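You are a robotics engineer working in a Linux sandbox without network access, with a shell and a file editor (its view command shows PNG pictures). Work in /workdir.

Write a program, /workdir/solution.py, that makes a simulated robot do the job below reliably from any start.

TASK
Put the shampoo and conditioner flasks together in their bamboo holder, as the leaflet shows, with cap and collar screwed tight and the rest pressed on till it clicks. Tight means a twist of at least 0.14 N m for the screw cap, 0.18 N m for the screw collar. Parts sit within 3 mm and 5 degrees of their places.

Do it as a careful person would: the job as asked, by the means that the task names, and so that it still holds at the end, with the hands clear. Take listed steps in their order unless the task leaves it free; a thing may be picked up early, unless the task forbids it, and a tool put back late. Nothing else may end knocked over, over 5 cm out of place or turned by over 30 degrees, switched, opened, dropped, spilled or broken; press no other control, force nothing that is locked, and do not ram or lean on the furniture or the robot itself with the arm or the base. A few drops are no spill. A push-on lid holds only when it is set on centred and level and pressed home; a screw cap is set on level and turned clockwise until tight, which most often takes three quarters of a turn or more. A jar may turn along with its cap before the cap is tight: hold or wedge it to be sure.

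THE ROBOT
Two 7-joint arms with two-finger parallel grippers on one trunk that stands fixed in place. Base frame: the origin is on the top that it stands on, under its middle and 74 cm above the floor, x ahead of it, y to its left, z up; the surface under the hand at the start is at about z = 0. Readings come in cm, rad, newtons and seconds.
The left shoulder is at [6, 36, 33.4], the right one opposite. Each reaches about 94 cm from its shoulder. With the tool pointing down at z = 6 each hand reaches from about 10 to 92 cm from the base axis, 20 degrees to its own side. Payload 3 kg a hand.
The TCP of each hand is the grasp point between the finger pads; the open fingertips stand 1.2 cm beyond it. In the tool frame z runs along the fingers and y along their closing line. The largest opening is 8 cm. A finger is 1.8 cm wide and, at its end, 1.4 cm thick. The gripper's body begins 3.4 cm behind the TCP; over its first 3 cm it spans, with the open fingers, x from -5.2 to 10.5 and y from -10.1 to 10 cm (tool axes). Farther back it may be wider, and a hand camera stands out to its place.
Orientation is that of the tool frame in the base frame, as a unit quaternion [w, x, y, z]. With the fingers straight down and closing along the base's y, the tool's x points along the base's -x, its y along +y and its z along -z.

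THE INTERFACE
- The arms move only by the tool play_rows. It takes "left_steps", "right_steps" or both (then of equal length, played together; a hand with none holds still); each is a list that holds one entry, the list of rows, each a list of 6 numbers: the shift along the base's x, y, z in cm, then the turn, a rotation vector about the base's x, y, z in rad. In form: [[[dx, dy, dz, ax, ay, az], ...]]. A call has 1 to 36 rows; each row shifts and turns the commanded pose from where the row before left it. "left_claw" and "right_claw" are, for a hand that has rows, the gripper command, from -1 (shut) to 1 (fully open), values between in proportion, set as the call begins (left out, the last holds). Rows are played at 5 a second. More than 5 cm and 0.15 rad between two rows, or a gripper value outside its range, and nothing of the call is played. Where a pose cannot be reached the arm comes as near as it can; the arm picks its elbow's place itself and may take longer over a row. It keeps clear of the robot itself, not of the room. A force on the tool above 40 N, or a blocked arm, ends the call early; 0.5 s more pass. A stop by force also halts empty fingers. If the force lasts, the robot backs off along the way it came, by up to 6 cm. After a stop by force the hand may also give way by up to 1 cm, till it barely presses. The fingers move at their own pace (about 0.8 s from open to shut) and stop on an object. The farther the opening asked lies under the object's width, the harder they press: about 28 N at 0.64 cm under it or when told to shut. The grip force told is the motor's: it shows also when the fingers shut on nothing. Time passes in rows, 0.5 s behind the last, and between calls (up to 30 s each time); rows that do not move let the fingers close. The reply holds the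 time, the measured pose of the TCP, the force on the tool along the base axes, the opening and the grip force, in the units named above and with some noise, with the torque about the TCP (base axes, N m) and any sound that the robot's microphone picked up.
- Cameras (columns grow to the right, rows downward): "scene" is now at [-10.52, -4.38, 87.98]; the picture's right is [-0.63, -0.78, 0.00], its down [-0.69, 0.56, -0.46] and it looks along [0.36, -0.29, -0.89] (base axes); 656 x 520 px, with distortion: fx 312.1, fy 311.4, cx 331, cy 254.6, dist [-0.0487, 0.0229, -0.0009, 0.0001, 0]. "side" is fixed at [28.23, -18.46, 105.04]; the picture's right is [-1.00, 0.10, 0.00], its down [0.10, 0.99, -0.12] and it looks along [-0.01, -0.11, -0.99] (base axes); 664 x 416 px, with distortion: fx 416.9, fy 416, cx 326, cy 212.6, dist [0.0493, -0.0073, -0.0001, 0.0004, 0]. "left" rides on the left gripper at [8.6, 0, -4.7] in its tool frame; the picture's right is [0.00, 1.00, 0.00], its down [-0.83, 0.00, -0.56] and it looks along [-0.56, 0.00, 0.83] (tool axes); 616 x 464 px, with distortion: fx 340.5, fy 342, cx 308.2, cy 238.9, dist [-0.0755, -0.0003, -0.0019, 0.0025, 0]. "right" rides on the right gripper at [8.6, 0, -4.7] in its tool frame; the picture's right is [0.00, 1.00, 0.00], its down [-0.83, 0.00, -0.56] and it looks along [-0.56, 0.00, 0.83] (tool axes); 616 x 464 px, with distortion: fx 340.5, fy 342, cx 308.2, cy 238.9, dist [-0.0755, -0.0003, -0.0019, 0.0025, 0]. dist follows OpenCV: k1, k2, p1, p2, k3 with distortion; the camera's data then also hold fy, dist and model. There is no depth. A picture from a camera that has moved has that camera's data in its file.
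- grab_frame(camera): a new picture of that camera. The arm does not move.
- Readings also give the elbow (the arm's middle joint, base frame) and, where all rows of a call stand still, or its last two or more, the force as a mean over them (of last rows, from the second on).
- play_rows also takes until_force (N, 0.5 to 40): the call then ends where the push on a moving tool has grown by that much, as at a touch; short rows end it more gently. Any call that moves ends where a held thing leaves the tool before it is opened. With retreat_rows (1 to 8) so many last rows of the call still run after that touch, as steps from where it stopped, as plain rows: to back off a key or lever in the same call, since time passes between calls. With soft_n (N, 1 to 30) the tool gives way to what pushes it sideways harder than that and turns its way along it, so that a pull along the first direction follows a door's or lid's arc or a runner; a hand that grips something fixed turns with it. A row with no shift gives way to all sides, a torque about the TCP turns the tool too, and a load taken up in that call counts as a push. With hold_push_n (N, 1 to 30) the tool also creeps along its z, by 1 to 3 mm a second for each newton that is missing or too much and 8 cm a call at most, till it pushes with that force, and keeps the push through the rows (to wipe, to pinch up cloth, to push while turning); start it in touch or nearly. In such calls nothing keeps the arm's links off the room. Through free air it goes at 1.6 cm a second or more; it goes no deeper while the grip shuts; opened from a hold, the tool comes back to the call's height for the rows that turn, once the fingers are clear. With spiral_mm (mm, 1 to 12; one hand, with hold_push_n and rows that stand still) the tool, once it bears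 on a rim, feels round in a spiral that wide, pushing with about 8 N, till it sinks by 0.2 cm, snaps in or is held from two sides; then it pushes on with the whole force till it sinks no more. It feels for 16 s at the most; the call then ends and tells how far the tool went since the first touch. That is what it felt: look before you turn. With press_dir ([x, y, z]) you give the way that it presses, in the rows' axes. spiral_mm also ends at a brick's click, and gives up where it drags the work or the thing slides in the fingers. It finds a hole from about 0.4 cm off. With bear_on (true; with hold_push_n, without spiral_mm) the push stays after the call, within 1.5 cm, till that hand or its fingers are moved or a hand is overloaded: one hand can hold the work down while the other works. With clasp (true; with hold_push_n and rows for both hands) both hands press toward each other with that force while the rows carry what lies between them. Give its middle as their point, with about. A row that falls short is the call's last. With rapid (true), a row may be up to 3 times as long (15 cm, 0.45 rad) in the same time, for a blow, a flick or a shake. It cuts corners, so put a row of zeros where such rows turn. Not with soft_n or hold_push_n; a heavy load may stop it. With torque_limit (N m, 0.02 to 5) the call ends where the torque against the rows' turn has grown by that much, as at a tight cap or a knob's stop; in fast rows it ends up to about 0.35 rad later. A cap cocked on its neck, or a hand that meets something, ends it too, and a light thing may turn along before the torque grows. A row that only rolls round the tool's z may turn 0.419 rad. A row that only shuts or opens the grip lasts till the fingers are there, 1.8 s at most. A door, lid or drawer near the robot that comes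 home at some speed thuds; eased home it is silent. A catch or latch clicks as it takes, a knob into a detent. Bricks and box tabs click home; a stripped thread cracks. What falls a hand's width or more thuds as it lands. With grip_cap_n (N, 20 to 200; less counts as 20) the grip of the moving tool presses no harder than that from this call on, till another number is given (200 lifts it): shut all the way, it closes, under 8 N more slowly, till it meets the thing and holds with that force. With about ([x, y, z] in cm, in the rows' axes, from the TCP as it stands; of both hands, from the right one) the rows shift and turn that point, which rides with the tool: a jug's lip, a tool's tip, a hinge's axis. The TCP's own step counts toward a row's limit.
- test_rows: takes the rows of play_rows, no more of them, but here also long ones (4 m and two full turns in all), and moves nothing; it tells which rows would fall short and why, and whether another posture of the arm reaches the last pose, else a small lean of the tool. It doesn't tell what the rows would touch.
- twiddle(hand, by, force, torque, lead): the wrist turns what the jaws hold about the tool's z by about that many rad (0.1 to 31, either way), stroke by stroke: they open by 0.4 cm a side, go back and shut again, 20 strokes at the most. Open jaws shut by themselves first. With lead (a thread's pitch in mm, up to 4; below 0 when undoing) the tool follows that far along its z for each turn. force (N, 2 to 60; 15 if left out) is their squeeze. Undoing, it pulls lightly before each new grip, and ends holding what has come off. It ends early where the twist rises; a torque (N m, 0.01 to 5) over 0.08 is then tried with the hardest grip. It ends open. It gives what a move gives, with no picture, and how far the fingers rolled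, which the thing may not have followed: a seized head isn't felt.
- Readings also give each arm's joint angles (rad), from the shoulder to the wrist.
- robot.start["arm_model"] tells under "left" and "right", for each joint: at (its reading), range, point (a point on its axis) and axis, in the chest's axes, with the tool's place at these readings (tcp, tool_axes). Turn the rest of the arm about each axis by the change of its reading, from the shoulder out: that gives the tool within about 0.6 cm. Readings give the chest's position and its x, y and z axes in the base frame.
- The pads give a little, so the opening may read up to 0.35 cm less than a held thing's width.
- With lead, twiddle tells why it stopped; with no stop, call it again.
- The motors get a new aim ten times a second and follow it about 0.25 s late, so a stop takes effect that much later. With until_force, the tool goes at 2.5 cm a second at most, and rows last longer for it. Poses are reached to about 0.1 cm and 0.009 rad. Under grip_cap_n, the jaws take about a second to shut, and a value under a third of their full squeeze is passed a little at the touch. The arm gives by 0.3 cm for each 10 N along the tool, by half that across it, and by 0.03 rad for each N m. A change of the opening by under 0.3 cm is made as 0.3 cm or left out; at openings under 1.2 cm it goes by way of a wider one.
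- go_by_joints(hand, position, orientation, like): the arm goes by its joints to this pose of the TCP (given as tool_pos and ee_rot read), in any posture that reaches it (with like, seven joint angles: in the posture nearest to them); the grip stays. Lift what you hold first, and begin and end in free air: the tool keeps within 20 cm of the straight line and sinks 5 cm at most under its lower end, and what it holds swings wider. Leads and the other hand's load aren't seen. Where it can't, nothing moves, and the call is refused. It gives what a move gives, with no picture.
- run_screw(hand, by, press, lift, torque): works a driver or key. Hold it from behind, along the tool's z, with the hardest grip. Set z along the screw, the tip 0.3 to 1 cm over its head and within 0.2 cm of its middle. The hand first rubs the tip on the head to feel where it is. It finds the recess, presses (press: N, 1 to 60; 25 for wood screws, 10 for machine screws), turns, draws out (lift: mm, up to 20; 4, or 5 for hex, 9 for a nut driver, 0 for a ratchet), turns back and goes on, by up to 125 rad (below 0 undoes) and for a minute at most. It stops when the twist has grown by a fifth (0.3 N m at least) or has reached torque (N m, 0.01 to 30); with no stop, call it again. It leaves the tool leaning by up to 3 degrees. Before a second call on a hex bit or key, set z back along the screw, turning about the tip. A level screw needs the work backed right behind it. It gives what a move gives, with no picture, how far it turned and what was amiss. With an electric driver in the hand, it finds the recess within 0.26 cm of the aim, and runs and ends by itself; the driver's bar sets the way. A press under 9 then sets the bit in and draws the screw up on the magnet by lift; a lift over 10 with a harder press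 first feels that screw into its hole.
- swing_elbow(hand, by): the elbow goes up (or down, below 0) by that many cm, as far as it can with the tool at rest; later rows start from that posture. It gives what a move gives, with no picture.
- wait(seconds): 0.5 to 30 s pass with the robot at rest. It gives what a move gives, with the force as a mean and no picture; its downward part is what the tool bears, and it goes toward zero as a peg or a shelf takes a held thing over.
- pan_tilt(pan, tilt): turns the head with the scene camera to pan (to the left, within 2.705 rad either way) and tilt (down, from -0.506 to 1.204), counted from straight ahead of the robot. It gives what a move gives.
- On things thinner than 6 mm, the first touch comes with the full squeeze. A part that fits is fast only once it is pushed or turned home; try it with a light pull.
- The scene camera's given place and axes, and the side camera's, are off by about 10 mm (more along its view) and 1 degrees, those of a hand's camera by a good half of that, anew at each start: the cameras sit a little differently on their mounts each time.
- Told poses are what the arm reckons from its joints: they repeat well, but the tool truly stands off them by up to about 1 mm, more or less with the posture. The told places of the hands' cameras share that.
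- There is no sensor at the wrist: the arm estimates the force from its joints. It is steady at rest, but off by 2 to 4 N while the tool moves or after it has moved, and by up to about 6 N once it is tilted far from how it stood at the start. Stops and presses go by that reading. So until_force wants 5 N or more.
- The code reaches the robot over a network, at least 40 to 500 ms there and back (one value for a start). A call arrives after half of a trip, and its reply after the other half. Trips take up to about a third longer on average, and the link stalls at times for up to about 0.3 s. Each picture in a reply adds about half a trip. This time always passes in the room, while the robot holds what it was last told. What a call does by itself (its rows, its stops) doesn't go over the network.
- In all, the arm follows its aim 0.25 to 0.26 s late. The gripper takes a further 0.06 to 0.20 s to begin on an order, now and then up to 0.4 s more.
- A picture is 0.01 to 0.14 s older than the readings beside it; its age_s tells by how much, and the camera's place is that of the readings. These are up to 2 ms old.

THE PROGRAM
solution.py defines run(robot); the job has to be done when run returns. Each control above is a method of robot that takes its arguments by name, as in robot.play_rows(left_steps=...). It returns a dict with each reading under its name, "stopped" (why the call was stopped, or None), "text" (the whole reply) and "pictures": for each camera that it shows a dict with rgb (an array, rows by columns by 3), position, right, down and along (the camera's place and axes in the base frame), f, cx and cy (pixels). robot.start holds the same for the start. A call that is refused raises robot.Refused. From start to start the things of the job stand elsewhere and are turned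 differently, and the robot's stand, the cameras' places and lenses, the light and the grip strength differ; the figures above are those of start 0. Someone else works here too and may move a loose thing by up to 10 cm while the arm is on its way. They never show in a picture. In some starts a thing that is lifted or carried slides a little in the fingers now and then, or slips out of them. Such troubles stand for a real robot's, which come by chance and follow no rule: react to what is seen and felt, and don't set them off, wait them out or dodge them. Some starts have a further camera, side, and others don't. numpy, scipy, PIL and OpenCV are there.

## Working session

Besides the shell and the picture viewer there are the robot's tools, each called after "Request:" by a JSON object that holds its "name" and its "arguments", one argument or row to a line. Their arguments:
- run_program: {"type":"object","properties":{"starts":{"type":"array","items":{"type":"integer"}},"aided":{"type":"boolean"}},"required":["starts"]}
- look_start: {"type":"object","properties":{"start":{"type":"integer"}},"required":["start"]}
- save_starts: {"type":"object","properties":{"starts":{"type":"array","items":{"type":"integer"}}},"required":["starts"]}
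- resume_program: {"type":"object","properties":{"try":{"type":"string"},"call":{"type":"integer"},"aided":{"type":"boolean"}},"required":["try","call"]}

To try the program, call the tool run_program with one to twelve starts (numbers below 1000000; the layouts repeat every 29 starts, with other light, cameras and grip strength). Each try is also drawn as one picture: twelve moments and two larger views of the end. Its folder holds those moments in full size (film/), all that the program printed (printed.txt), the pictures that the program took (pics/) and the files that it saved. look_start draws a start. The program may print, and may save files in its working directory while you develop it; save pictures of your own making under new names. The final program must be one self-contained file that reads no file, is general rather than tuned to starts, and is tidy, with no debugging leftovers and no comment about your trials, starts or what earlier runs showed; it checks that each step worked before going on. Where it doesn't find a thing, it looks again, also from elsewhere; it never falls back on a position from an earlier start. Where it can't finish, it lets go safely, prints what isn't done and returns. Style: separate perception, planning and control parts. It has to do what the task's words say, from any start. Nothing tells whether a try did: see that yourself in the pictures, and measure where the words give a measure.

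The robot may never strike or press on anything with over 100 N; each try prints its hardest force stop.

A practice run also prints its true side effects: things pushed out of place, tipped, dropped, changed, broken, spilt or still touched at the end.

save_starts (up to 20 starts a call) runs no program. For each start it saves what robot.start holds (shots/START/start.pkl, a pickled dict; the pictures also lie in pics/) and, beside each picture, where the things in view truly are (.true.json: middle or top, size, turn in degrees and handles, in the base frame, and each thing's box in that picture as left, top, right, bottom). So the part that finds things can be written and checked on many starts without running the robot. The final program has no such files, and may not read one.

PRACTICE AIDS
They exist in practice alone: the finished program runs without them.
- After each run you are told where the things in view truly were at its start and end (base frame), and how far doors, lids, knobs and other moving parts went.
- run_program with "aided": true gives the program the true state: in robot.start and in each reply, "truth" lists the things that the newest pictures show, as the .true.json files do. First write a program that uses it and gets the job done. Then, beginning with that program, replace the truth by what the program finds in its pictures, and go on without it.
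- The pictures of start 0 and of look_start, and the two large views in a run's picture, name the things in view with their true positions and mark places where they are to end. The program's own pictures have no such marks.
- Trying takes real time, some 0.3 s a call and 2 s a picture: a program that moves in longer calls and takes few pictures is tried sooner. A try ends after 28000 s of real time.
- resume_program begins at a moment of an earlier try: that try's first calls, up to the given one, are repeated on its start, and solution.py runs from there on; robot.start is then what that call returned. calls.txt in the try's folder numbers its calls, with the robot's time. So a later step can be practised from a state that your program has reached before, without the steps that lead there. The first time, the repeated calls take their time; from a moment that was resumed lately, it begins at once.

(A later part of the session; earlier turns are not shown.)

```bash
cd /workdir/dev; cat k_plan.py
```

```text
# --------------------------------------------------------------------------
# Planning: grasps, views, and which hand takes a part where
# --------------------------------------------------------------------------

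APPROACH = 9.0      # a part is looked at from this far before it is grasped
HOVER = 3.0         # gap under a held part while its place is looked at
LIFT = 5.0
UNKNOWN_HEIGHT = 16.0   # nothing but the leaflet stands taller on the table
OUT_OF_REACH = 100.0
END_GRIP = 9.0      # cost of gripping an oval by its ends, between which it tends to twist
CARRYING = 0.05     # cost of each cm that a part is carried over the table
HOLDER_SHIFTS = (4.0, 7.0)
SEARCH_GRID = np.array([(x, y, 1.0) for x in range(-2, 76, 3) for y in range(-69, 70, 3)])
CLEARANCE = 0.35    # kept between the tool and things; more in plans for later, less as a last resort
READY = {"wall": np.array([1.0, -0.6, 0, 2.2, 0, 1.45, -0.8]), "room": np.array([-0.2, -0.4, 0, 2.1, 0, 1.4, -0.8])}
PARKED = {"wall": np.array([0.9, -0.75, 0, 1.6, 0, 2.2, -0.8]), "room": np.array([-2.0, -0.3, 0, 2.1, 0, 1.4, -0.8])}

Grasp = namedtuple("Grasp", "tool span opening cost")       # tool: its pose in the part's frame
Reach = namedtuple("Reach", "cost tool posture")            # posture: where the straight way to the tool pose begins
Landing = namedtuple("Landing", "cost tool pose")           # the tool as a part touches down, and the part as it settles
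Transfer = namedtuple("Transfer", "cost name hand grasp pick spot dragged", defaults=(False,))  # spot: None for the seat

HOLDER_GRASPS = [      # by the web between the pockets, or by an end wall
    Grasp(pose([x, 0.45, 3.4], yawed(heading) @ turn([0, lean, 0]) @ tool_down(0)), span, span + 1.1, abs(x) / 5 + abs(lean))
    for x, span in ((0, 4.6), (9.4, 2.4), (-9.4, 2.4)) for heading in (PI / 2, -PI / 2) for lean in (0, 0.25, -0.25)]


def cheapest(options):
    return min(filter(None, options), key=lambda option: option.cost, default=None)


def solids_of(name, T, doubt=0.0):
    if name == HOLDER:
        return [Solid(T @ pose([0, 0, HOLDER_SIZE[2] / 2]), HOLDER_SIZE / 2)]
    if name == LEAFLET:
        width, height = LEAFLET_SIZE
        return [Solid(T @ LEAFLET_SHEET @ pose([0, 7, height / 2]), np.add((width / 2, 7, height / 2), 1.4 * doubt + 0.1))]
    shape = SHAPES[name]
    z, a, b = shape.rings[:, :3].T
    shoulder = shape.height if shape.round else z[a > b].max()
    solids = [Solid(T @ pose([0, 0, shoulder / 2]), (a.max(), b.max(), shoulder / 2), 0.9 * b.max())]
    if shoulder < shape.height:
        solids.append(Solid(T @ pose([0, 0, shape.height / 2]), (a[-1], a[-1], shape.height / 2), a[-1]))
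    return solids


def load_spheres(name, held):
    shape = SHAPES[name]
    half = np.array([shape.length / 2, shape.width / 2, 0])
    spheres = spheres_in(-half, half + [0, 0, shape.height], min(shape.width, shape.height) / 2)
    return np.c_[apply(held, spheres[:, :3]), spheres[:, 3] * 1.25]


def lifted(tool):
    """Where the tool goes with a part that it has taken: up, and partly back the way it came."""
    return shifted(tool, LIFT * unit(UP - tool[:3, 2]))


def grasp_at(name, tool, span, cost):
    """The grasp at a tool pose, drawn back till the palm clears the part; a list of one, or none."""
    for back in (0, 0.4, 0.8):
        centres = placed_spheres(backed(tool, back), HAND_SPHERES)
        if min((solid.distance(centres) - HAND_SPHERES[:, 3]).min() for solid in solids_of(name, np.eye(4))) > 0.25:
            return [Grasp(backed(tool, back), span, min(WIDEST, span + 1.5), cost + back)]
    return []


def fitting_grasps(step):
    """Grasps with which a part can be put on its seat: from above, and slanted for an oval one."""
    shape, found = SHAPES[step.name], []
    if shape.round:
        return grasp_at(step.name, pose([0, 0, step.grip], tool_down(0)), shape.width, 0)
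    for across, span in ((0, shape.width), (PI / 2, shape.length)):
        for pitch in np.radians([0, 20, -20, 35, -35, 48, -48, 65, -65, 88]):
            tool = pose([0, 0, step.grip], yawed(across) @ turn([0, pitch, 0]) @ tool_down(0))
            cost = (0.5 + 0.5 * abs(pitch) if pitch else 0) + (END_GRIP if across else 0)
            found += grasp_at(step.name, tool, span, cost)
    return sorted(found, key=lambda grasp: grasp.cost)


def table_grasps(name, rest, fine):
    """Grasps for moving a part about on the table; fine adds awkward ones for a part that is hemmed in."""
    shape, found, resting = SHAPES[name], [], rest.pose
    if 0 < rest.tilt < PI:
        axis = middle_of(name, resting)[2]
        holds = [(PI / 2 + half, shape.length, share * shape.height, max(1.6, axis + 0.6), 0.5 + 4 * abs(share))
                 for half in (0, PI) for share in (0, 0.18, -0.18)]
        holds += [(half, shape.height, 0, 2 * axis - 0.1, 4) for half in (0, PI) if not shape.round]    # by rim and top
    else:
        spans = [(0, shape.width, 0)] + ([] if shape.round else [(PI / 2, shape.length, END_GRIP / 3)])
        depths = [(1.8, 0.5)] + ([(0.7, 2.5), (0, 3.5)] if fine and shape.round else [])
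        holds = [(heading, span, 0, max(1.7, shape.height - depth - (0 if shape.round else shape.height / 12)), cost + extra)
                 for heading, span, extra in spans for depth, cost in depths]
    leans = np.radians(np.arange(-72, 73, 6) if fine else [0, 15, -15, 27, -27, 42, -42, 48])
    skews = (0, 0.14, -0.14, 0.28, -0.28) if fine and not shape.round else (0,)
    for heading, span, offset, height, cost in holds:
        for skew in skews:
            chord = span / math.cos(skew) + 1.8 * abs(math.tan(skew))
            for lean in leans if chord < WIDEST - 0.35 else []:
                aside = offset + min(0.6, 1.5 * abs(lean)) * np.sign(lean)
                tool = pose(rotation=yawed(heading + skew)) @ pose([aside, 0, height], turn([0, lean, 0]) @ tool_down(0))
                found += grasp_at(name, inverse(resting) @ tool, chord, cost + 0.7 * abs(lean) + 8 * abs(skew))
    return sorted(found, key=lambda grasp: grasp.cost)


def pinches(name, T):
    """Rough grasps from all sides, good enough to drag a part by."""
    points, spheres, found = apply(T, SHAPES[name].hull), tool_spheres(WIDEST), []
    top = points[:, 2].max()
    for heading, lean in itertools.product(np.arange(24) * PI / 12, np.radians(np.arange(-30, 61, 6))):
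        R = yawed(heading) @ turn([0, lean, 0]) @ tool_down(0)
        span, height = np.ptp(points @ R[:, 1]), max(top - 1.8, 0.45 - (spheres[:, :3] @ R[2] - spheres[:, 3]).min())
        if span < WIDEST - 0.6 and height < top + 0.4:
            for aside in (0, 0.4, 0.8):
                place = middle_of(name, T) * [1, 1, 0] + yawed(heading) @ [np.sign(lean) * aside + lean / 2, 0, height]
                found += grasp_at(name, inverse(T) @ pose(place, R), span, span + abs(lean) + 3 * aside)
    return sorted(found, key=lambda grasp: grasp.cost)


def landings(name, grasp):
    """The ways to set a held part down at the origin. It may touch down askew, so long as it then falls into a rest."""
    shape, spheres, best = SHAPES[name], tool_spheres(grasp.opening), {}
    leans = np.radians(np.arange(-48, 89))
    for lean, R in zip(leans, turn(np.outer(leans, [0, 1, 0])) @ tool_down(0) @ grasp.tool[:3, :3].T):
        part = shape.grounded(R)
        rest = shape.rest_for(part)
        side = unit(R[2, :2]) if shape.round else np.array([0, math.copysign(1, R[2, 1])])
        up = R @ np.r_[math.sin(rest.tilt) * side, math.cos(rest.tilt)]
        fall = math.acos(min(1, up[2]))
        share = fall / max(0.1, rest.most - rest.tilt if tilt_of(part) > rest.tilt else rest.tilt - rest.least)
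        cost, kind = 12 * share ** 2 + 2 * fall + max(0, lean - 0.85) * 5, (rest.tilt, lean > 0.85)
        if share < (0.85 if shape.round else 0.4) and (kind not in best or cost < best[kind].cost):
            tool = part @ grasp.tool
            if Space.gap(placed_spheres(tool, spheres), spheres[:, 3], [], FINGER_SPHERES) > 0.4:
                best[kind] = Landing(cost, tool, shape.grounded(turn(fall * unit(np.cross(up, UP))) @ R))
    return list(best.values())


def touch_down(name, grasp, tool, spot):
    """The tool's and the part's pose of a planned landing, made good for how the part is really held."""
    for landing in sorted(landings(name, grasp), key=lambda landing: landing.cost):
        if abs(tilt_of(landing.pose) - tilt_of(spot)) < 0.1 and abs(math.asin(landing.tool[2, 0]) - math.asin(tool[2, 0])) < 0.2:
            place = pose(middle_of(name, spot) * [1, 1, 0], yawed(math.atan2(-tool[0, 1], tool[1, 1])))
            return place @ landing.tool, place @ landing.pose
    return tool, spot


class Planner:
    """Chooses among hands, grasps and postures, with the idle arm parked."""

    def __init__(self, world):
        self.world, self.shunned = world, {hand: [] for hand in HANDS}
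        self.clearance, self.early_moves = CLEARANCE, []
        self.wall_hand = max(HANDS, key=lambda hand: foot_of(hand) @ world.poses[LEAFLET][:3, 1])
        self.sides = {self.wall_hand: "wall", other_hand(self.wall_hand): "room"}

    def wall(self):
        """The wall runs behind the leaflet and past the nearer arm."""
        leaflet = self.world.poses[LEAFLET]
        back = leaflet[:3, 1]
        behind, beside = leaflet[:3, 3] + 13 * back, foot_of(self.wall_hand) + 25 * back
        along = unit(behind - beside)
        normal = unit(back - (back @ along) * along)
        return Solid(pose(behind + 50 * normal, np.c_[along, normal, UP]), (300, 50, 300))

    def parked(self, hand, work=None):
        """An idle arm's posture; it turns its back on work that comes near its foot, and leans away."""
        x, y = (np.inf, 0) if work is None else (work - foot_of(hand))[:2]
        if self.sides[hand] == "wall" or math.hypot(x, y) > 27:
            return PARKED[self.sides[hand]]
        away = math.atan2(y if hand == "right" else -y, x) - PI
        return np.array([min((-2.7, -2.1, -1.5), key=lambda q: abs(q - away)), 0.5, 0, 1.5, 0, 1.2, -0.8])

    def ready(self, hand):
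        return READY[self.sides[hand]]

    def solids(self, without=()):
        return [solid for name, T in self.world.poses.items() if name not in without
                for solid in solids_of(name, T, self.world.doubts[name])] + [self.wall()]

    def unknown_solids(self):
        """Where things may stand that have not been found yet."""
        names = [name for name in [*self.world.missing(), *self.world.unsure] if name != LEAFLET]
        heights = [SHAPES[name].height if name in SHAPES else HOLDER_SIZE[2] for name in names]
        return [Solid(pose([50, 0, 0]), (50, 90, min(UNKNOWN_HEIGHT, max(heights) + 1)))] if heights else []

    def space(self, hand, without=(), work=None):
        return Space(hand, self.solids(without), self.parked(other_hand(hand), work))

    def reach(self, space, choices, tool, ways, near=None, bound=np.inf):
        """The easiest of some tool poses. ways(T) gives the poses that straight moves lead from or to."""
        best, choices = None, np.array([T for T in choices if abs(T[2, 1]) < 0.25 and T[2, 2] < 0.1])
        for T in choices[space.tool_gap(choices, tool) > self.clearance] if len(choices) else []:
            ends = ways(T)
            swept = np.array([T] + [stepped(T, pose_gap(T, end) * share) for end in ends for share in (.2, .45, .7, 1)])
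            gap = space.tool_gap(swept, tool).min()
            if gap < self.clearance:
                continue
            for cost, joints in best_postures(space, T, 2, near):
                cost += 0.8 * max(0, 2 - gap)
                if cost >= bound:
                    break
                paths = [follow(space.hand, joints, end) for end in ends]
                if any(path is None or space.arm_gap(path).min() < 0.3 for path in paths):
                    continue
                posture, passed = paths[0][-1], np.vstack(paths)
                cost += 4 * max(0, 1 - joint_room(passed).min() / 0.15) + self.dislike(space.hand, posture)
                cost += 5 * (passed[:, WRIST_BEND].min() < 0.12)      # a straight wrist makes the forearm swing
                if cost < bound and follow(space.hand, posture, T) is not None:
                    best, bound = Reach(cost, T, posture), cost
        return best

    def dislike(self, hand, posture):
        """Extra cost of a posture for being like ones that have led to trouble."""
        trouble = sum(math.exp(-np.sum((posture - bad) ** 2) / 0.5) for bad in self.shunned[hand])
        return 6 * trouble if trouble < 2.5 else np.inf

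    def pick(self, hand, name, grasp, T, bound=np.inf):
        choices = [T @ like @ grasp.tool for like in likenesses(SHAPES[name])]
        return self.reach(self.space(hand, [name], T[:3, 3]), choices, tool_spheres(grasp.opening),
                          lambda tool: [backed(tool, APPROACH), lifted(tool)], bound=bound)

    def place(self, hand, step, grasp, near=None):
        seat, rise = self.world.seat(step), self.world.free_height(step) + HOVER
        choices = [seat @ like @ grasp.tool for like in likenesses(SHAPES[step.name])]

        def ways(tool):
            strokes = [tool @ pose(rotation=yawed(a)) for a in (-1.3, 1.3)] if step.fixing == "screw" else []
            return [shifted(tool, rise * UP), backed(tool, APPROACH)] + strokes

        without = [step.name] + ([] if step.base == HOLDER else self.world.stack(step))
        return self.reach(self.space(hand, without, seat[:3, 3]), choices, tool_spheres(grasp.opening), ways, near)

    def press(self, hand, step, near=None):
        """The pose in which the shut fingertips touch the top of a seated part."""
        top = self.world.seat(step) @ pose([0, 0, SHAPES[step.name].height + FINGER_REACH])
        choices = [top @ pose(rotation=tool_down(a)) for a in np.arange(12) * PI / 6]
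        return self.reach(self.space(hand, self.world.stack(step) + [step.name], top[:3, 3]), choices, tool_spheres(0),
                          lambda tool: [backed(tool, APPROACH)], near)

    def direct(self, step, T, active, places):
        """The best way to bring a part from pose T straight to its seat. places keeps what is worked out."""
        best = None
        for hand in sorted(HANDS, key=lambda hand: hand != active):
            for index, grasp in enumerate(fitting_grasps(step)):
                cost = grasp.cost + (0 if hand == active else 1.2)
                bound = np.inf if best is None else best.cost
                if cost >= bound or places.get((hand, index), True) is None:
                    continue
                pick = self.pick(hand, step.name, grasp, T, bound - cost)
                if pick is None:
                    continue
                if (hand, index) not in places:
                    places[hand, index] = self.place(hand, step, grasp)
                if places[hand, index] is not None and cost + pick.cost + places[hand, index].cost < bound:
< truncated lines 258-269 >
...or x in range(10, 70, 2) for y in range(-60, 61, 2)])
        points = points[self.on_table(points)]
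        solids = self.solids([name]) + CAMERA_MAST + ARM_FEET
        room = np.min([solid.distance(points - lower * UP) for solid in solids for lower in (0, 3)], 0)
        room -= max(SHAPES[name].length, SHAPES[name].height) / 2
        cost = np.maximum(0, 8 - room) + CARRYING * np.linalg.norm(points - self.world.poses[name][:3, 3], axis=1)
        for hand in HANDS:
            away = np.linalg.norm((points - foot_of(hand))[:, :2], axis=1)
            cost += 0.4 * np.maximum(0, np.abs(away - 50) - 12)
        spots = []
        for i in np.argsort(cost):
            if room[i] > 2 and all(np.linalg.norm(points[i, :2] - spot[:2]) > 7 for spot in spots):
                spots.append(points[i] * [1, 1, 0])
        return spots[:4]

    def table_picks(self, step, active, enough=12, drawback=lambda grasp: 0):
        """Ways to pick a part up, the best first: (cost, hand, grasp, reach). drawback adds to a grasp's cost."""
        name, T, picks = step.name, self.world.poses[step.name], []
        for fine in (False, True):
            grasps = table_grasps(name, SHAPES[name].rest_for(T), fine) + ([] if fine else fitting_grasps(step))
            for cost, grasp in sorted(((grasp.cost + drawback(grasp), grasp) for grasp in grasps), key=lambda entry: entry[0]):
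                for hand in HANDS:
                    pick = self.pick(hand, name, grasp, T) if len(picks) < enough and cost < OUT_OF_REACH else None
                    if pick is not None:
                        picks.append((cost + pick.cost + (0 if hand == active else 1.2), hand, grasp, pick))
            if picks:
                break
            enough = min(enough, 4)
        return sorted(picks, key=lambda entry: entry[0])

    def ways_down(self, hand, name, grasp, landing, points, near):
        """The ways to land a held part at some points, the easiest first: (reach, pose of the part)."""
        space, spheres, found = self.space(hand, [name]), tool_spheres(grasp.opening), []
        distinct = 12 if abs(landing.pose[2, 2]) < 0.99 else 1 if SHAPES[name].round else 6
        for point in points:
            carrying = CARRYING * np.linalg.norm((point - tool_at(hand, near)[:3, 3])[:2])
            for first in range(distinct):
                choices = [pose(point, yawed(k * PI / 6)) @ landing.tool for k in range(first, 12, distinct)]
                reach = self.reach(space, choices, spheres, lambda tool: [shifted(tool, 4 * UP), backed(tool, APPROACH)], near)
                if reach is not None:
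                    found.append((reach._replace(cost=reach.cost + carrying), reach.tool @ inverse(landing.tool) @ landing.pose))
        return sorted(found, key=lambda way: way[0].cost)

    def put_down(self, hand, name, grasp, near, spot=None):
        """The reach for setting a held part down, and its pose then: as like the given one as can be."""
        def unlikeness(way):
            return 0 if spot is None else np.linalg.norm(pose_gap(spot, nearest_likeness(SHAPES[name], way[1], spot))[3:])

        tilt = 0 if spot is None else tilt_of(spot)
        options = sorted(landings(name, grasp), key=lambda landing: landing.cost + 10 * abs(tilt_of(landing.pose) - tilt))
        for points in ([] if spot is None else [middle_of(name, spot) * [1, 1, 0]], self.free_spots(name)):
            for landing in options:
                ways = self.ways_down(hand, name, grasp, landing, points, near)
                if ways:
                    return min(ways, key=lambda way: way[0].cost + 20 * unlikeness(way))
        raise Failure(f"there is no place to put the {name} down")

    def over_bare_spot(self, hand, name, near):
        """The reach for laying down a part that hangs in the fingers in some unknown way; or None."""
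        choices = [pose(spot + 6 * UP, tool_down(a)) for spot in self.free_spots(name) for a in np.arange(6) * PI / 3]
        return self.reach(self.space(hand, [name]), choices, tool_spheres(WIDEST),
                          lambda tool: [backed(tool, max(APPROACH, SHAPES[name].height))], near)

    def relay(self, step, active, places=None):
        """The best way to move a part to a bare spot; given places, to a pose nearer to being fitted."""
        name, shape, now = step.name, SHAPES[step.name], tilt_of(self.world.poses[step.name])
        points, onward, best = self.free_spots(name), {}, None

        def fits(landing):
            return tilt_of(landing.pose) < (0.1 if shape.round else 2)

        def worth(landing):
            tilt = tilt_of(landing.pose)
            if places is None or fits(landing):
                return landing.cost if tilt < now + 0.2 else np.inf
            return landing.cost + 10 + 5 * tilt if tilt < now - 0.2 else np.inf

        def drawback(grasp):
            return min(map(worth, landings(name, grasp)), default=np.inf)

        for tried, (cost, hand, grasp, pick) in enumerate(self.table_picks(step, active, 16, drawback)):
            if best is not None and tried > 4:
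                break
            for landing in landings(name, grasp):
                ways = self.ways_down(hand, name, grasp, landing, points, pick.posture) if worth(landing) < np.inf else []
                for rank, (down, spot) in enumerate(ways):
                    total = cost - drawback(grasp) + worth(landing) + down.cost
                    if best is not None and (rank > 2 or total + 1 > best.cost):
                        break
                    if places is not None and fits(landing):
                        key = (hand, *spot[:3, 2:].round(1).ravel(), shape.round or round(heading_of(spot) % PI, 1))
                        if key not in onward:
                            onward[key] = self.direct(step, spot, hand, places)
                        total += onward[key].cost if onward[key] else 30 if now > 2 else np.inf
                    if total < (np.inf if best is None else best.cost):
                        best = Transfer(total, name, hand, grasp, pick, spot)
        return best

    def make_way(self, step, active):
        """A move that brings a hemmed-in part into the open, or else a loose neighbour that is in the way."""
        relay, trial, tried = self.relay(step, active), self.after(()), []
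        if relay is not None:
            return relay
        middle = middle_of(step.name, self.world.poses[step.name])
        loose = [other for other in self.world.loose() if other != step]
        for other in sorted(loose, key=lambda other: np.linalg.norm(self.world.poses[other.name][:3, 3] - middle))[:4]:
            del trial.world.poses[other.name]
            tried.append(other)
            if trial.table_picks(step, active, 1):
                return next(filter(None, (self.relay(blocker, active) for blocker in tried[::-1])), None)
        return None

    def transfer(self, step, active):
        """How to get a part on its way: straight to its seat if that is easy, else by way of the table."""
        places = {}
        options = [self.direct(step, self.world.poses[step.name], active, places)]
        if options[0] is None or options[0].cost > 6:
            relay = self.relay(step, active, places)
            options.append(relay and relay._replace(cost=relay.cost + 1))
        best = cheapest(options)
        if best is None and any(self.place(hand, step, grasp) for hand in HANDS for grasp in fitting_grasps(step)):
            return self.make_way(step, active) or self.after((), 0.05).make_way(step, active) or self.drag_clear(step)
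        return best

    def drag_clear(self, step):
        """The last resort for a part that lies against something: to pinch it with no room to spare, and drag it off."""
        name, T, close = step.name, self.world.poses[step.name], self.after(())
        close.world.doubts[LEAFLET] = 0
        solids, grasps = close.solids([name]) + CAMERA_MAST + ARM_FEET, pinches(name, T)
        shifts = np.array([distance * yawed(k * PI / 8)[:, 0] for distance in (5, 8, 11) for k in range(16)])
        ways = middle_of(name, T) + shifts[:, None] * np.linspace(0, 1, 12)[:, None]
        room = np.min([solid.distance(ways) for solid in solids], 0)
        clear = (room.min(1) > min(room[0, 0], MODELS[name].radius) - 0.1) & self.on_table(ways[:, -1])
        for clearance in (CLEARANCE, 0.05, -0.2):
            close.clearance = clearance
            for shift in shifts[clear][np.argsort(-room[clear, -1])][:4]:
                move = close.drag(name, grasps, shift)
                if move is not None:
                    return move
        return None

    def drag(self, name, grasps, shift):
        """The easiest way to slide a thing over the table."""
        T, best = self.world.poses[name], None
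        spaces = [self.space(hand, [name], T[:3, 3]) for hand in HANDS]
        for grasp, space in itertools.product(grasps, spaces):
            bound = np.inf if best is None else best.cost - grasp.cost
            pick = bound > 0 and self.reach(
                space, [T @ grasp.tool], tool_spheres(grasp.opening),
                lambda tool: [backed(tool, APPROACH), shifted(tool, shift), backed(shifted(tool, shift), APPROACH)], bound=bound)
            if pick:
                best = Transfer(pick.cost + grasp.cost, name, space.hand, grasp, pick, shifted(T, shift), True)
        return best

    def after(self, steps, clearance=None):
        """A planner for the state in which these steps are done."""
        planner = copy.deepcopy(self)
        planner.clearance = self.clearance if clearance is None else clearance
        for step in steps:
            planner.world.fix(step)
        return planner

    def early_move(self, active):
        """A move that is needed before the flasks go in, lest a seat or a part be out of reach later; or None."""
        if self.seats_cost() >= OUT_OF_REACH:
            return self.holder_shift(active)
        for index, step in enumerate(STEPS):
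            if self.early_moves.count(step) > 3 or self.after(STEPS[:index], CLEARANCE + 0.5).table_picks(step, active, 1):
                continue
            move = self.relay(step, active)
            if move is None and not self.after(STEPS[:index]).table_picks(step, active, 1):
                move = self.make_way(step, active) or self.holder_shift(active, step)
            if move is not None:
                self.early_moves.append(step)
                return move
        return None

    def seats_cost(self):
        """How awkward the round parts' seats are to reach."""
        planner, total = self.after(()), 0
        for step in STEPS:
            if SHAPES[step.name].round:
                reaches = [planner.place(hand, step, fitting_grasps(step)[0]) for hand in HANDS]
                total += min((reach.cost for reach in reaches if reach), default=OUT_OF_REACH)
            planner.world.fix(step)
        return total

    def holder_shift(self, active, hemmed=None):
        """The least shift of the empty holder that leaves the seats and a hemmed-in part in reach, or what clears its way."""
        holder, options = self.world.poses[HOLDER], []
        outline = apply(holder, spheres_in(HOLDER_SIZE * [-0.5, -0.5, 0], HOLDER_SIZE * [0.5, 0.5, 1], 1.0)[:, :3])

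        def bars(solids, shift):
            gaps = np.array([[solid.distance(outline + share * shift).min() for share in (0, 0.5, 1)] for solid in solids])
            return (gaps[:, 1:] < np.minimum(gaps[:, :1], 1.8)).any()

        for distance in HOLDER_SHIFTS:
            for heading in np.arange(12) * PI / 6:
                shift, trial = distance * yawed(heading)[:, 0], self.after(())
                trial.world.put(HOLDER, shifted(holder, shift))
                if bars(solids_of(LEAFLET, self.world.poses[LEAFLET], 1.0) + CAMERA_MAST + ARM_FEET, shift) or (
                        hemmed and not trial.table_picks(hemmed, None, 1)):
                    continue
                blockers = [step for step in self.world.loose() if bars(solids_of(step.name, self.world.poses[step.name]), shift)]
                options.append((trial.seats_cost() + 10 * len(blockers), shift, blockers))
            for cost, shift, blockers in sorted(options, key=lambda option: option[0]):
                move = cost < OUT_OF_REACH and (self.relay(blockers[0], active) if blockers else self.drag(HOLDER, HOLDER_GRASPS, shift))
                if move:
                    return move
        return None

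    def view(self, hand, target, distance, tool, used, arms):
        """A posture whose camera looks at a point, from another side than the used tool poses did. arms: their joints."""
        things = self.solids(self.world.lost) + CAMERA_MAST + ARM_FEET
        space, best = Space(hand, self.solids() + self.unknown_solids(), arms[other_hand(hand)]), None
        for pitch in (0.0, 0.3, 0.55, -0.25):
            for heading in np.arange(12) * PI / 6:
                R = yawed(heading) @ turn([0, pitch, 0]) @ tool_down(0)
                T = pose(target - R @ (CAMERA_PLACE + distance * CAMERA_SIGHT), R)
                sight = np.linspace(apply(T, CAMERA_PLACE), target, 12)[:-2]
                if space.tool_gap(T[None], tool)[0] < 2.5:
                    continue
                hidden = min(solid.distance(sight).min() for solid in things) < 0.5
                sameness = sum(max(0, T[:3, 1] @ other[:3, 1] + 0.6) ** 2 for other in used[-4:])
                for cost, joints in best_postures(space, T, 1, arms[hand]):
                    cost += 1.5 * sameness + 0.5 * abs(pitch) + 6 * hidden
                    if (best is None or cost < best.cost) and space.arm_gap(joints)[0] > 1.6 and self.dislike(hand, joints) < 5:
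                        best = Reach(cost, T, joints)
        return best

    def telling_spot(self, name):
        """The point to look at for a second sight of a thing: its middle, or the leaflet's nearer lower corner."""
        T = self.world.poses[name]
        if name != LEAFLET:
            return middle_of(name, T)
        corners = apply(T @ LEAFLET_SHEET, [(side * LEAFLET_SIZE[0] / 2, 0, 2) for side in (-1, 1)])
        return min(corners, key=lambda corner: np.linalg.norm(corner - foot_of(self.wall_hand)))

    def search_spot(self, name, unseen):
        """The next point to look at for a missing thing. unseen tells how little each point of the grid has been seen."""
        known = self.world.poses.get(name, self.world.poses.get(HOLDER))
        middle = np.array([30.0, 0, 0]) if known is None else known[:3, 3] * [1, 1, 0]
        bare = np.min([solid.distance(SEARCH_GRID) for solid in self.solids(self.world.lost) + ARM_FEET], 0) > 0.5
        points = SEARCH_GRID[bare]
        chance = unseen[bare] * np.exp(-np.linalg.norm(points - middle, axis=1) / (12 if name in self.world.lost else 25))
        return points[np.argmax([chance[near].sum() for near in KDTree(points).query_ball_point(points, 14)])]
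```

```bash
cd /workdir/dev; cat k_arms.py; sed -n 1,260p k_job.py
```

```text
# --------------------------------------------------------------------------
# Control: single moves of the arms
# --------------------------------------------------------------------------


class Setback(Exception):
    """Something did not go as planned; the step is worth another try."""


class Blocked(Setback):
    """An arm did not get where it was sent."""


class Failure(Exception):
    """The job cannot be finished."""


def rows_between(A, B, stride):
    gap = pose_gap(A, B)
    count = max(1, math.ceil(max(np.linalg.norm(gap[:3]) / stride, np.linalg.norm(gap[3:]) / 0.14)))
    return [gap / count] * count


def flat_legs(hand, start, goal):
    """Postures along the straight way of the joints, between which the tool hardly bulges or sags.
    Where it would do so by much, go_by_joints takes a way of its own, which may lead through things."""
    places = link_frames(hand, np.linspace(start, goal, 21))[:, 8, :3, 3]
    bulge = np.linalg.norm(places - np.linspace(places[0], places[-1], 21), axis=1).max()
    if bulge < 12 and places[[0, -1], 2].min() - places[:, 2].min() < 2.5:
        return [goal]
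    return flat_legs(hand, start, (start + goal) / 2) + flat_legs(hand, (start + goal) / 2, goal)


class Arms:
    def __init__(self, robot):
        self.robot, self.state = robot, robot.start
        self.latched = False    # whether the last sound was that of a part clicking home, not of one coming off

    def call(self, control, **arguments):
        reply = getattr(self.robot, control)(**arguments)
        if "left_tool_pos" in reply:
            self.state = reply
        for sound in re.findall("snap|click|pop", " ".join(re.findall("heard:.*", reply.get("text", "")))):
            self.latched = sound != "pop"
        return reply

    def joints(self, hand):
        return np.array(self.state[hand + "_joint angles"], float)

    def both(self):
        return {hand: self.joints(hand) for hand in HANDS}

    def tool(self, hand):
        w, x, y, z = self.state[hand + "_ee_rot"]
        return pose(self.state[hand + "_tool_pos"], Rotation.from_quat([x, y, z, w]).as_matrix())

    def opening(self, hand):
        return self.state[hand + "_opening"]

    def picture(self, camera):
        return self.call("grab_frame", camera=camera)["pictures"][camera]

    def play(self, hand, rows, **options):
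        """Plays rows; tells why they were stopped, or None."""
        return self.call("play_rows", **{hand + "_steps": [np.array(rows, float).tolist()]}, **options)["stopped"]

    def line(self, hand, target, stride=3.0, rest=0, **options):
        """Moves the tool straight to a pose; tells why it was stopped, or None."""
        rows = rows_between(self.tool(hand), target, stride) + [np.zeros(6)] * rest
        for first in range(0, len(rows), 36):
            stopped = self.play(hand, rows[first:first + 36], **options)
            if stopped:
                return stopped
        return None

    def move(self, hand, target, stride=3.0, **options):
        """A straight move through free air that has to arrive."""
        self.expect(hand, target, self.line(hand, target, stride, **options))

    def expect(self, hand, target, stopped):
        gap = pose_gap(self.tool(hand), target)
        if np.linalg.norm(gap[:3]) > 0.6 or np.linalg.norm(gap[3:]) > 0.06:
            raise Blocked(f"the {hand} hand fell short ({stopped})")

    def align(self, hand, target):
        """A straight move, corrected until the tool stands exactly at the pose."""
        for _ in range(3):
            stopped = self.line(hand, target, 1.5, rest=1)
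            gap = pose_gap(self.tool(hand), target)
            if stopped or (np.linalg.norm(gap[:2]) < 0.035 and abs(gap[2]) < 0.2 and np.linalg.norm(gap[3:]) < 0.008):
                break
        self.expect(hand, target, stopped)

    def grip(self, hand, opening):
        self.play(hand, [np.zeros(6)], **{hand + "_claw": min(opening, WIDEST) / 4 - 1})

    def push_down(self, hand, force, rows=5, **options):
        self.play(hand, np.zeros((rows, 6)), hold_push_n=force, press_dir=[0, 0, -1], **options)

    def swing(self, hand, joints, splits=3):
        """Goes straight to a posture by the joints, in shorter legs if the robot finds no way in one."""
        for leg in flat_legs(hand, self.joints(hand), joints):
            T = tool_at(hand, leg)
            x, y, z, w = Rotation.from_matrix(T[:3, :3]).as_quat().tolist()
            try:
                stopped = self.call("go_by_joints", hand=hand, position=T[:3, 3].tolist(), orientation=[w, x, y, z],
                                    like=leg.tolist())["stopped"]
            except self.robot.Refused as refusal:
                if not splits:
                    raise Blocked(f"the {hand} arm has no way ({refusal})") from None
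                self.swing(hand, (self.joints(hand) + leg) / 2, splits - 1)
                self.swing(hand, leg, splits - 1)
                continue
            if stopped:
                raise Blocked(f"the {hand} arm was stopped ({stopped})")

    def glide(self, hand, joints, check_load):
        """Goes to a posture as swing does, but slowly, for carrying things."""
        way = np.linspace(self.joints(hand), joints, 101)
        tools = link_frames(hand, way)[:, 8]
        effort = np.linalg.norm(np.diff(tools[:, :3, 3], axis=0), axis=1) / 1.8 + np.abs(way[1] - way[0]).max() / 0.15
        marks = np.searchsorted(np.cumsum(effort), np.arange(1, effort.sum()))
        marks = [*(marks + 1), 100]
        for first in range(0, len(marks), 10):
            leg = marks[first:first + 10]
            poses = [self.tool(hand), *tools[leg]]
            stopped = self.play(hand, [row for a, b in zip(poses, poses[1:]) for row in rows_between(a, b, 4)][:36])
            if stopped:
                self.grip(hand, 0)
            check_load()
            if stopped or np.abs(self.joints(hand) - way[leg[-1]]).max() > (0.15 if leg[-1] == 100 else 0.35):
                self.swing(hand, way[leg[-1]])

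    def raise_both(self, height):
        rows = [[[0, 0, height / 4, 0, 0, 0]] * 4]
        self.call("play_rows", left_steps=rows, right_steps=rows)


# --------------------------------------------------------------------------
# Control: the job
# --------------------------------------------------------------------------

TRIES = 8
SEARCH_LOOKS = 30
TOUCH = 7.0         # force that counts as a touch
PRESSES = (16.0, 30.0)
THREAD_PITCH = 3.0  # mm
THREAD_RISE = 0.6   # a cap rests this far above its seat before it is turned
EMPTY = 0.05        # an opening under this holds nothing
SEATED = 0.28       # a part this near its seat's height is home


class Job:
    def __init__(self, robot):
        self.arms, self.world = Arms(robot), World()
        self.eyes, self.planner = Eyes(self.world), None
        self.hand = None                    # the hand at work
        self.parked = {}                    # hand: posture
        self.bound_for = None               # the hand and posture last travelled to
        self.held, self.grasp = None, None
        self.least_opening = EMPTY          # under this, the part no longer sits in the fingers as it was taken
        self.done, self.fast = [], set()    # fast: parts that have clicked, or have been turned tight

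    # ---- getting about

    def spheres(self, hand):
        carrying = self.held and hand == self.hand
        return tool_spheres(self.arms.opening(hand), load_spheres(self.held, inverse(self.grasp.tool)) if carrying else None)

    def travel(self, hand, posture):
        solids = self.planner.solids([self.held]) + self.planner.unknown_solids()
        space, self.bound_for = Space(hand, solids, self.arms.joints(other_hand(hand))), (hand, posture)
        carrying = self.held and hand == self.hand
        route = plan_route(space, self.arms.joints(hand), posture, self.spheres(hand), low=carrying)
        if route is None:
            raise Blocked(f"no clear route for the {hand} arm")
        self.parked.pop(hand, None)
        for waypoint in route:
            if carrying:
                self.arms.glide(hand, waypoint, self.check_hold)
            else:
                self.arms.swing(hand, waypoint)

    def shun(self):
        """Notes that the posture last travelled to has led to trouble."""
        hand, posture = self.bound_for
        self.planner.shunned[hand].append(posture)

    def park(self, hand, posture):
        if hand not in self.parked:
            self.travel(hand, self.planner.ready(hand))
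        self.travel(hand, posture)
        self.parked[hand] = posture

    def use(self, hand, work=None):
        """Makes this the hand at work, with the other arm out of the way of the work."""
        idle = other_hand(hand)
        posture = self.planner.parked(idle, work)
        if idle not in self.parked or (posture is not self.planner.parked(idle) and (posture != self.parked[idle]).any()):
            self.park(idle, posture)
        self.hand = hand
        if hand in self.parked:
            self.travel(hand, self.planner.ready(hand))

    def back_off(self, distance=APPROACH):
        self.arms.line(self.hand, backed(self.arms.tool(self.hand), distance))

    # ---- looking

    def see(self, camera=None):
        camera = camera or self.hand
        picture = self.arms.picture(camera)
        if self.held:
            self.world.poses[self.held] = self.arms.tool(self.hand) @ inverse(self.grasp.tool)
        hold = (self.arms.tool(camera), self.arms.opening(camera)) if camera in HANDS else (None, None)
        return self.eyes.view(camera, picture, self.arms.both(), *hold)

    def look_at(self, target, distance, used):
        """A picture of a point from a side that none of the used tool poses had; None if there is no such view."""
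        reach = self.planner.view(self.hand, target, distance, self.spheres(self.hand), used, self.arms.both())
        if reach is None:
            return None
        used.append(reach.tool)
        try:
            self.travel(self.hand, reach.posture)
        except Blocked:
            self.shun()
            return None
        return self.see()

    def find_leaflet(self):
        """The leaflet tells on which side the wall is, so it is looked for before the arms swing."""
        pan, tilt = self.arms.state["head pan, tilt"]
        for turned in (0, 0.5, -0.5, 1.1, -1.1):
            if turned:
                self.arms.call("pan_tilt", pan=pan + turned, tilt=tilt - 0.1)
            if self.eyes.discover(self.see("scene"), [LEAFLET]):
                return
        raise Failure("the leaflet is nowhere to be seen")

    def find_missing(self):
        """Looks about, from ever other places, until it is known where every thing is."""
        used, checked, unseen, looks, idle = [], [], np.ones(len(SEARCH_GRID)), 0, 0
        while looks < SEARCH_LOOKS:
            if self.hand not in self.eyes.mounts and HOLDER not in self.world.missing():
                self.calibrate()
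            missing = self.world.missing(self.held)
            unsure = [name for name in sorted(self.world.unsure) if checked.count(name) < 4]
            if not missing and not unsure:
                self.world.unsure.clear()
                return
            self.rise()
            searching = missing and (looks < 4 or not unsure)
            if searching:
                target, looks = self.planner.search_spot(missing[0], unseen), looks + 1
                view = self.look_at(target, 36 if looks < 9 else 28, used)
                unseen[np.linalg.norm(SEARCH_GRID - target, axis=1) < (8 if view else 15)] /= 2 if view else 4
            else:
                checked.append(unsure[0])
                view = self.look_at(self.planner.telling_spot(unsure[0]), 30, used)
            if view is not None:
                self.eyes.review(view, None, self.held)
                unseen *= 1 - 0.95 * view.coverage(SEARCH_GRID) if searching else 1
            idle = 0 if missing != self.world.missing(self.held) or set(unsure) - self.world.unsure else idle + 1
            if idle % 3 == 2 and not self.held:
                self.use(other_hand(self.hand))
        raise Failure(f"the {missing[0]} is nowhere to be seen")

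    def rise(self):
        """Takes the hand up above whatever may stand unseen on the table."""
        tool = self.arms.tool(self.hand)
        lowest = (placed_spheres(tool, self.spheres(self.hand))[:, 2] - self.spheres(self.hand)[:, 3]).min()
        for target in (shifted(tool, (UNKNOWN_HEIGHT + 1 - lowest) * UP), backed(tool, 6)) if lowest < UNKNOWN_HEIGHT else ():
            way = follow(self.hand, self.arms.joints(self.hand), target)
            if way is not None and self.planner.space(self.hand, [self.held]).full_gap(way, self.spheres(self.hand)).min() > 0.3:
                self.arms.line(self.hand, target)
                return

    def calibrate(self):
        """Finds how the working hand's camera sits on its mount, from views all round the holder."""
        views, used = [], []
        for distance in (38, 27, 33, 24, 30, 36):
            if len(views) >= 4 and self.eyes.calibrate(views):
                return
            view = self.look_at(middle_of(HOLDER, self.world.poses[HOLDER]), distance, used)
            if view is not None:
                self.eyes.review(view)
                views.append(view)
            if HOLDER in self.world.lost:
                raise Setback("the holder is not where it was")
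        if not self.eyes.calibrate(views):
            raise Setback(f"the {self.hand} camera could not be calibrated")

    def prepare(self, hand, work=None):
        self.use(hand, work)
        if hand not in self.eyes.mounts:
            self.calibrate()
            return False
        return True

    def survey(self):
        self.arms.raise_both(12)
        self.find_leaflet()
        self.planner = Planner(self.world)
        self.travel(self.planner.wall_hand, self.planner.ready(self.planner.wall_hand))
        self.use(self.planner.wall_hand)
        self.eyes.discover(self.see("scene"), [HOLDER])

    # ---- taking things up and putting them down

    def sight(self, name, strict=False):
        """Measures where a thing is now. Plans no longer hold if it, or one near it, has been moved."""
        view, before = self.see(), self.world.poses[name]
        moved = self.eyes.review(view, name, self.held, strict)
        return view, not moved and apart(name, before, self.world.poses[name]) < MOVED

    def close_in(self, aim):
        """Moves the open fingers slowly round a thing; draws back if they meet something on the way."""
        try:
            self.arms.move(self.hand, aim, 0.5, until_force=2 * TOUCH)
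        except Blocked:
            self.back_off()
            raise

    def take(self, transfer):
        """Closes the fingers on a thing."""
        name, hand, grasp, arms = transfer.name, self.hand, transfer.grasp, self.arms
        arms.grip(hand, grasp.opening)
        self.travel(hand, transfer.pick.posture)
        if not self.sight(name, strict=name != HOLDER)[1]:
            raise Setback(f"things have moved about the {name}")
        T, planned = self.world.poses[name], transfer.pick.tool @ inverse(grasp.tool)
        aim = (T if name == HOLDER else nearest_likeness(SHAPES[name], T, planned)) @ grasp.tool
        arms.move(hand, backed(aim, APPROACH / 2))
        self.close_in(aim)
        if not self.sight(name)[1]:
            self.back_off()
            raise Setback(f"things have moved about the {name}")
        self.world.put(name, T, self.world.doubts[name])     # the sight from farther off is the more exact one
        arms.align(hand, aim)
        arms.grip(hand, 0)
        self.least_opening = grasp.span * (0.38 if transfer.dragged or SHAPES[name].round else 0.8)
        if not self.least_opening < arms.opening(hand) < grasp.span + 0.45:
            arms.grip(hand, grasp.opening)
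            self.back_off()
            self.eyes.forget(name)
            raise Setback(f"the {name} is not in the grip as it should be")
        self.held, self.grasp = name, grasp

    def check_hold(self):
        """Makes sure that the part has not slipped out of the fingers, nor swung round between them."""
        name = self.held
        if name and self.arms.opening(self.hand) < self.least_opening:
            self.arms.grip(self.hand, 0)
            place = self.shed() if self.arms.opening(self.hand) > EMPTY else self.arms.tool(self.hand)
            self.release()
            self.world.lose(name, place)
            raise Setback(f"the {name} slipped in the fingers")

    def shed(self):
        """Lays the held part on the table, however it may hang in the fingers; gives the tool's pose there."""
        self.least_opening = EMPTY
        reach = self.planner.over_bare_spot(self.hand, self.held, self.arms.joints(self.hand))
        if reach is not None:
            with contextlib.suppress(Blocked):
                self.travel(self.hand, reach.posture)
        tool = self.arms.tool(self.hand)
        self.arms.line(self.hand, shifted(tool, (2 - tool[2, 3]) * UP), 0.5, until_force=TOUCH)
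        place, self.held = self.arms.tool(self.hand), None
        self.arms.grip(self.hand, self.arms.opening(self.hand) + 1.5)
        self.back_off()
        return place

    def measure_hold(self, view):
        """Updates the grasp to how the part really sits in the fingers."""
        T = self.eyes.locate_held(view, self.held)
        if T is not None:
            self.grasp = self.grasp._replace(tool=inverse(T) @ view.tool)

    def aim_for(self, T):
        """The tool pose that brings the held part to pose T."""
        now = self.arms.tool(self.hand) @ inverse(self.grasp.tool)
        return nearest_likeness(SHAPES[self.held], T, now) @ self.grasp.tool

    def release(self):
        self.arms.grip(self.hand, max(self.grasp.opening, self.arms.opening(self.hand) + 1))
        self.held = None

    def lift(self):
        tool = self.arms.tool(self.hand)
        self.arms.line(self.hand, shifted(tool, 0.8 * UP), 0.8)
        self.check_hold()
        self.arms.line(self.hand, lifted(tool), 2)
        self.check_hold()

    def put_down(self, spot=None):
```

```bash
cd /workdir/dev; sed -n 260,520p k_job.py
```

```text
    def put_down(self, spot=None):
        """Stands or lays the held part on a bare spot of the table."""
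        name, hand = self.held, self.hand
        for _ in range(3):
            reach, landed = self.planner.put_down(hand, name, self.grasp, self.arms.joints(hand), spot)
            self.travel(hand, reach.posture)
            view = self.see()
            self.measure_hold(view)
            if not self.eyes.review(view, None, name):
                break
            spot = None
        aim, landed = touch_down(name, self.grasp, reach.tool, landed)
        self.arms.move(hand, shifted(aim, 1.2 * UP), 2)
        self.arms.line(hand, shifted(aim, -0.3 * UP), 0.25, until_force=TOUCH - 1)
        self.check_hold()
        self.world.put(name, landed)
        self.release()
        self.back_off()
        self.sight(name, strict=True)

    def drag(self, target):
        """Slides the held thing to a pose, barely off the table."""
        name, tool = self.held, self.arms.tool(self.hand)
        shift = (target - self.world.poses[name])[:3, 3] * [1, 1, 0]
        self.arms.line(self.hand, shifted(tool, 0.5 * UP), 0.5)
        self.arms.line(self.hand, shifted(tool, shift + 0.5 * UP), 0.5, until_force=25)
        self.arms.line(self.hand, shifted(self.arms.tool(self.hand), -0.5 * UP), 0.25)
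        self.world.put(name, shifted(self.world.poses[name], (self.arms.tool(self.hand) - tool)[:3, 3] * [1, 1, 0]))
        self.release()
        self.back_off()
        self.sight(name, strict=name != HOLDER)

    # ---- fitting

    def height_over_seat(self, step):
        return (self.arms.tool(self.hand) @ inverse(self.grasp.tool))[2, 3] - self.world.seat(step)[2, 3]

    def hover(self, step):
        """Brings the held part over its seat and measures both; tells whether that is in reach."""
        self.use(self.hand, self.world.seat(step)[:3, 3])
        for _ in range(4):
            self.find_missing()
            reach = self.planner.place(self.hand, step, self.grasp, self.arms.joints(self.hand))
            if reach is None:
                return False
            self.travel(self.hand, reach.posture)
            for _ in range(3):
                view, unmoved = self.sight(step.base)
                if not unmoved:
                    break
                self.measure_hold(view)
                above = shifted(self.aim_for(self.world.seat(step)), (self.world.free_height(step) + HOVER / 2) * UP)
                gap = pose_gap(self.arms.tool(self.hand), above)
                if np.linalg.norm(gap[3:]) > 0.35:
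                    break
                self.arms.align(self.hand, above)
                self.check_hold()
                if np.linalg.norm(gap[:2]) < 0.25 and np.linalg.norm(gap[3:]) < 0.05:
                    return True
        return False

    def insert(self, step, feel):
        """Lowers the held part onto its seat and presses it on; tells whether it went in."""
        arms, hand, self.arms.latched = self.arms, self.hand, False
        limit = {"set": 0.5, "press": 0.4, "screw": THREAD_RISE + 0.4}[step.fixing]
        touched = arms.line(hand, shifted(self.aim_for(self.world.seat(step)), -1.2 * UP), 0.35, until_force=TOUCH)
        self.check_hold()
        if not touched:
            self.eyes.forget(HOLDER)
            return False
        if feel and self.height_over_seat(step) > limit:
            arms.push_down(hand, 10, spiral_mm=4)
        if step.fixing == "press":
            self.press_home()
        elif self.height_over_seat(step) > limit:
            arms.push_down(hand, 10)
        self.check_hold()
        return arms.latched or self.height_over_seat(step) < limit

    def press_home(self):
        for force in PRESSES:
            if not self.arms.latched:
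                self.arms.push_down(self.hand, force)

    def leave(self, step):
        """Draws the hand back from a seated part, and notes whether that has clicked and stayed home."""
        self.back_off()
        if self.arms.latched:
            self.fast.add(step.name)

    def fit(self, step):
        """Puts the held part on its seat and lets go of it."""
        for attempt in range(3):
            if not self.hover(step):
                break
            above = self.arms.tool(self.hand)
            if self.insert(step, feel=attempt > 0):
                self.release()
                self.world.fix(step)
                self.fast.discard(step.name)
                if step.fixing == "screw":
                    self.screw(step)
                self.leave(step)
                return
            self.arms.line(self.hand, shifted(self.arms.tool(self.hand), (above[2, 3] + 1 - self.arms.tool(self.hand)[2, 3]) * UP), 1)
        raise Setback(f"the {step.name} did not go on")

    def screw(self, step, rise=THREAD_RISE):
        """Turns a cap that lies on its thread, between the open fingers, until it is tight."""
        for _ in range(3):
            upright = self.world.seat(step) @ pose([0, 0, step.grip + rise], tool_down(0))
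            heading = heading_of(self.arms.tool(self.hand)) - heading_of(upright)
            self.arms.align(self.hand, pose(upright[:3, 3], yawed(heading) @ upright[:3, :3]))
            reply = self.arms.call("twiddle", hand=self.hand, by=15, force=20, torque=step.twist, lead=THREAD_PITCH)
            if "rose to the torque" in (reply["stopped"] or ""):
                self.fast.add(step.name)
                return
            rise = THREAD_RISE / 2

    def return_to(self, step, plan, opening):
        """Brings a hand back over a seated part; gives the tool pose at the part. plan(hand) gives a reach or None."""
        hand = next((hand for hand in (self.hand, other_hand(self.hand)) if plan(hand)), None)
        if hand is None:
            raise Failure(f"the {step.name} is out of reach on its seat")
        self.prepare(hand, self.world.seat(step)[:3, 3])
        reach, before = plan(hand), self.world.seat(step)
        self.arms.grip(hand, opening)
        if reach is not None:
            self.travel(hand, reach.posture)
        if reach is None or not self.sight(step.base)[1]:
            raise Setback(f"things have moved about the {step.base}")
        return shifted(reach.tool, (self.world.seat(step) - before)[:3, 3])

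    def press_again(self, step):
        """Presses a seated part home with the shut fingertips."""
        top = self.return_to(step, lambda hand: self.planner.press(hand, step, self.arms.joints(hand)), 0)
        self.arms.move(self.hand, backed(top, 2))
        self.arms.latched = False
        self.arms.line(self.hand, backed(top, -0.5), 0.3, until_force=TOUCH)
        self.press_home()
        if not self.arms.latched:
            self.arms.line(self.hand, backed(self.arms.tool(self.hand), -0.5), 0.05, until_force=5)
        self.leave(step)
        self.arms.grip(self.hand, WIDEST)

    def screw_again(self, step, rise):
        """Takes hold of a cap once more; one that stopped too high is eased back before it is turned on."""
        grasp = fitting_grasps(step)[0]
        aim = shifted(self.return_to(step, lambda hand: self.planner.place(hand, step, grasp), grasp.opening), rise * UP)
        self.arms.move(self.hand, backed(aim, 4))
        self.close_in(aim)
        if step.name in self.fast:
            self.fast.remove(step.name)
            self.arms.call("twiddle", hand=self.hand, by=-3, force=20)
            self.arms.grip(self.hand, grasp.opening)
        self.screw(step, rise)
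        self.back_off()

    def is_home(self, step, rise, repeats):
        """Judges a part by how far it is seen to stand above its seat, and by what was felt and heard."""
        if step.fixing == "screw":
            return step.name in self.fast and rise < SEATED
        if step.fixing == "set" or step.name in self.fast or repeats > 1:
            return rise < 2 * SEATED
        return repeats > 0 and rise < SEATED

    def confirm(self, step):
        """Looks whether a part is home, and presses or turns it again if it is not."""
        used = []
        for attempt in range(4):
            rise = self.eyes.rise_on_seat(self.see(), step)
            for distance in (22, 26) if rise is None else ():
                view = self.look_at(self.world.seat(step)[:3, 3], distance, used)
                rise = rise if rise is not None or view is None else self.eyes.rise_on_seat(view, step)
            if rise is None:
                self.world.lose(step.name, self.world.seat(step))
                raise Setback(f"the {step.name} is not on its seat")
            if self.is_home(step, rise, attempt):
                self.done.append(step.name)
                return
            if step.fixing == "screw":
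                self.screw_again(step, min(rise, 2 * THREAD_RISE))
            else:
                self.press_again(step)
        raise Failure(f"the {step.name} does not go home")

    # ---- the whole

    def carry_out(self, transfer):
        if not self.prepare(transfer.hand, self.world.poses[transfer.name][:3, 3]):
            return
        self.take(transfer)
        if transfer.dragged:
            self.drag(transfer.spot)
            return
        self.lift()
        if transfer.spot is None:
            self.fit(next(step for step in STEPS if step.name == transfer.name))
        else:
            self.put_down(transfer.spot)

    def advance(self, step):
        """Does the next thing that a step needs."""
        if self.held:
            self.put_down()
        self.find_missing()
        if step.name in self.world.bases:
            self.confirm(step)
            return
        move = None if self.world.bases else self.planner.early_move(self.hand)
        move = move or self.planner.transfer(step, self.hand)
        if move is None:
            raise Failure(f"there is no way to bring the {step.name} to its seat")
        self.carry_out(move)

    def work(self):
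        self.survey()
        for step in STEPS:
            setbacks = 0
            for _ in range(3 * TRIES):
                try:
                    self.advance(step)
                except Setback as setback:
                    setbacks += 1
                    print(f"{step.name}: {setback}")
                    if isinstance(setback, Blocked):
                        self.shun()
                    with contextlib.suppress(Setback):
                        self.check_hold()
                if step.name in self.done or setbacks == TRIES:
                    break
            if step.name not in self.done:
                raise Failure(f"the {step.name} could not be fitted")

    def withdraw(self):
        """Puts down what is held and takes the hand clear of the work."""
        if self.held:
            with contextlib.suppress(Setback, Failure, self.arms.robot.Refused):
                self.put_down()
        if self.held:
            with contextlib.suppress(Setback):
                self.shed()
        if self.hand:
            with contextlib.suppress(Setback):
                self.travel(self.hand, self.planner.ready(self.hand))


def run(robot):
    job = Job(robot)
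    try:
        job.work()
    except (Failure, Setback, robot.Refused) as problem:
        print(f"Stopped: {problem}.")
    job.withdraw()
    left = [step.name for step in STEPS if step.name not in job.done]
    print("Not done: " + ", ".join(left) if left else "Both flasks are put together in their holder.")
```

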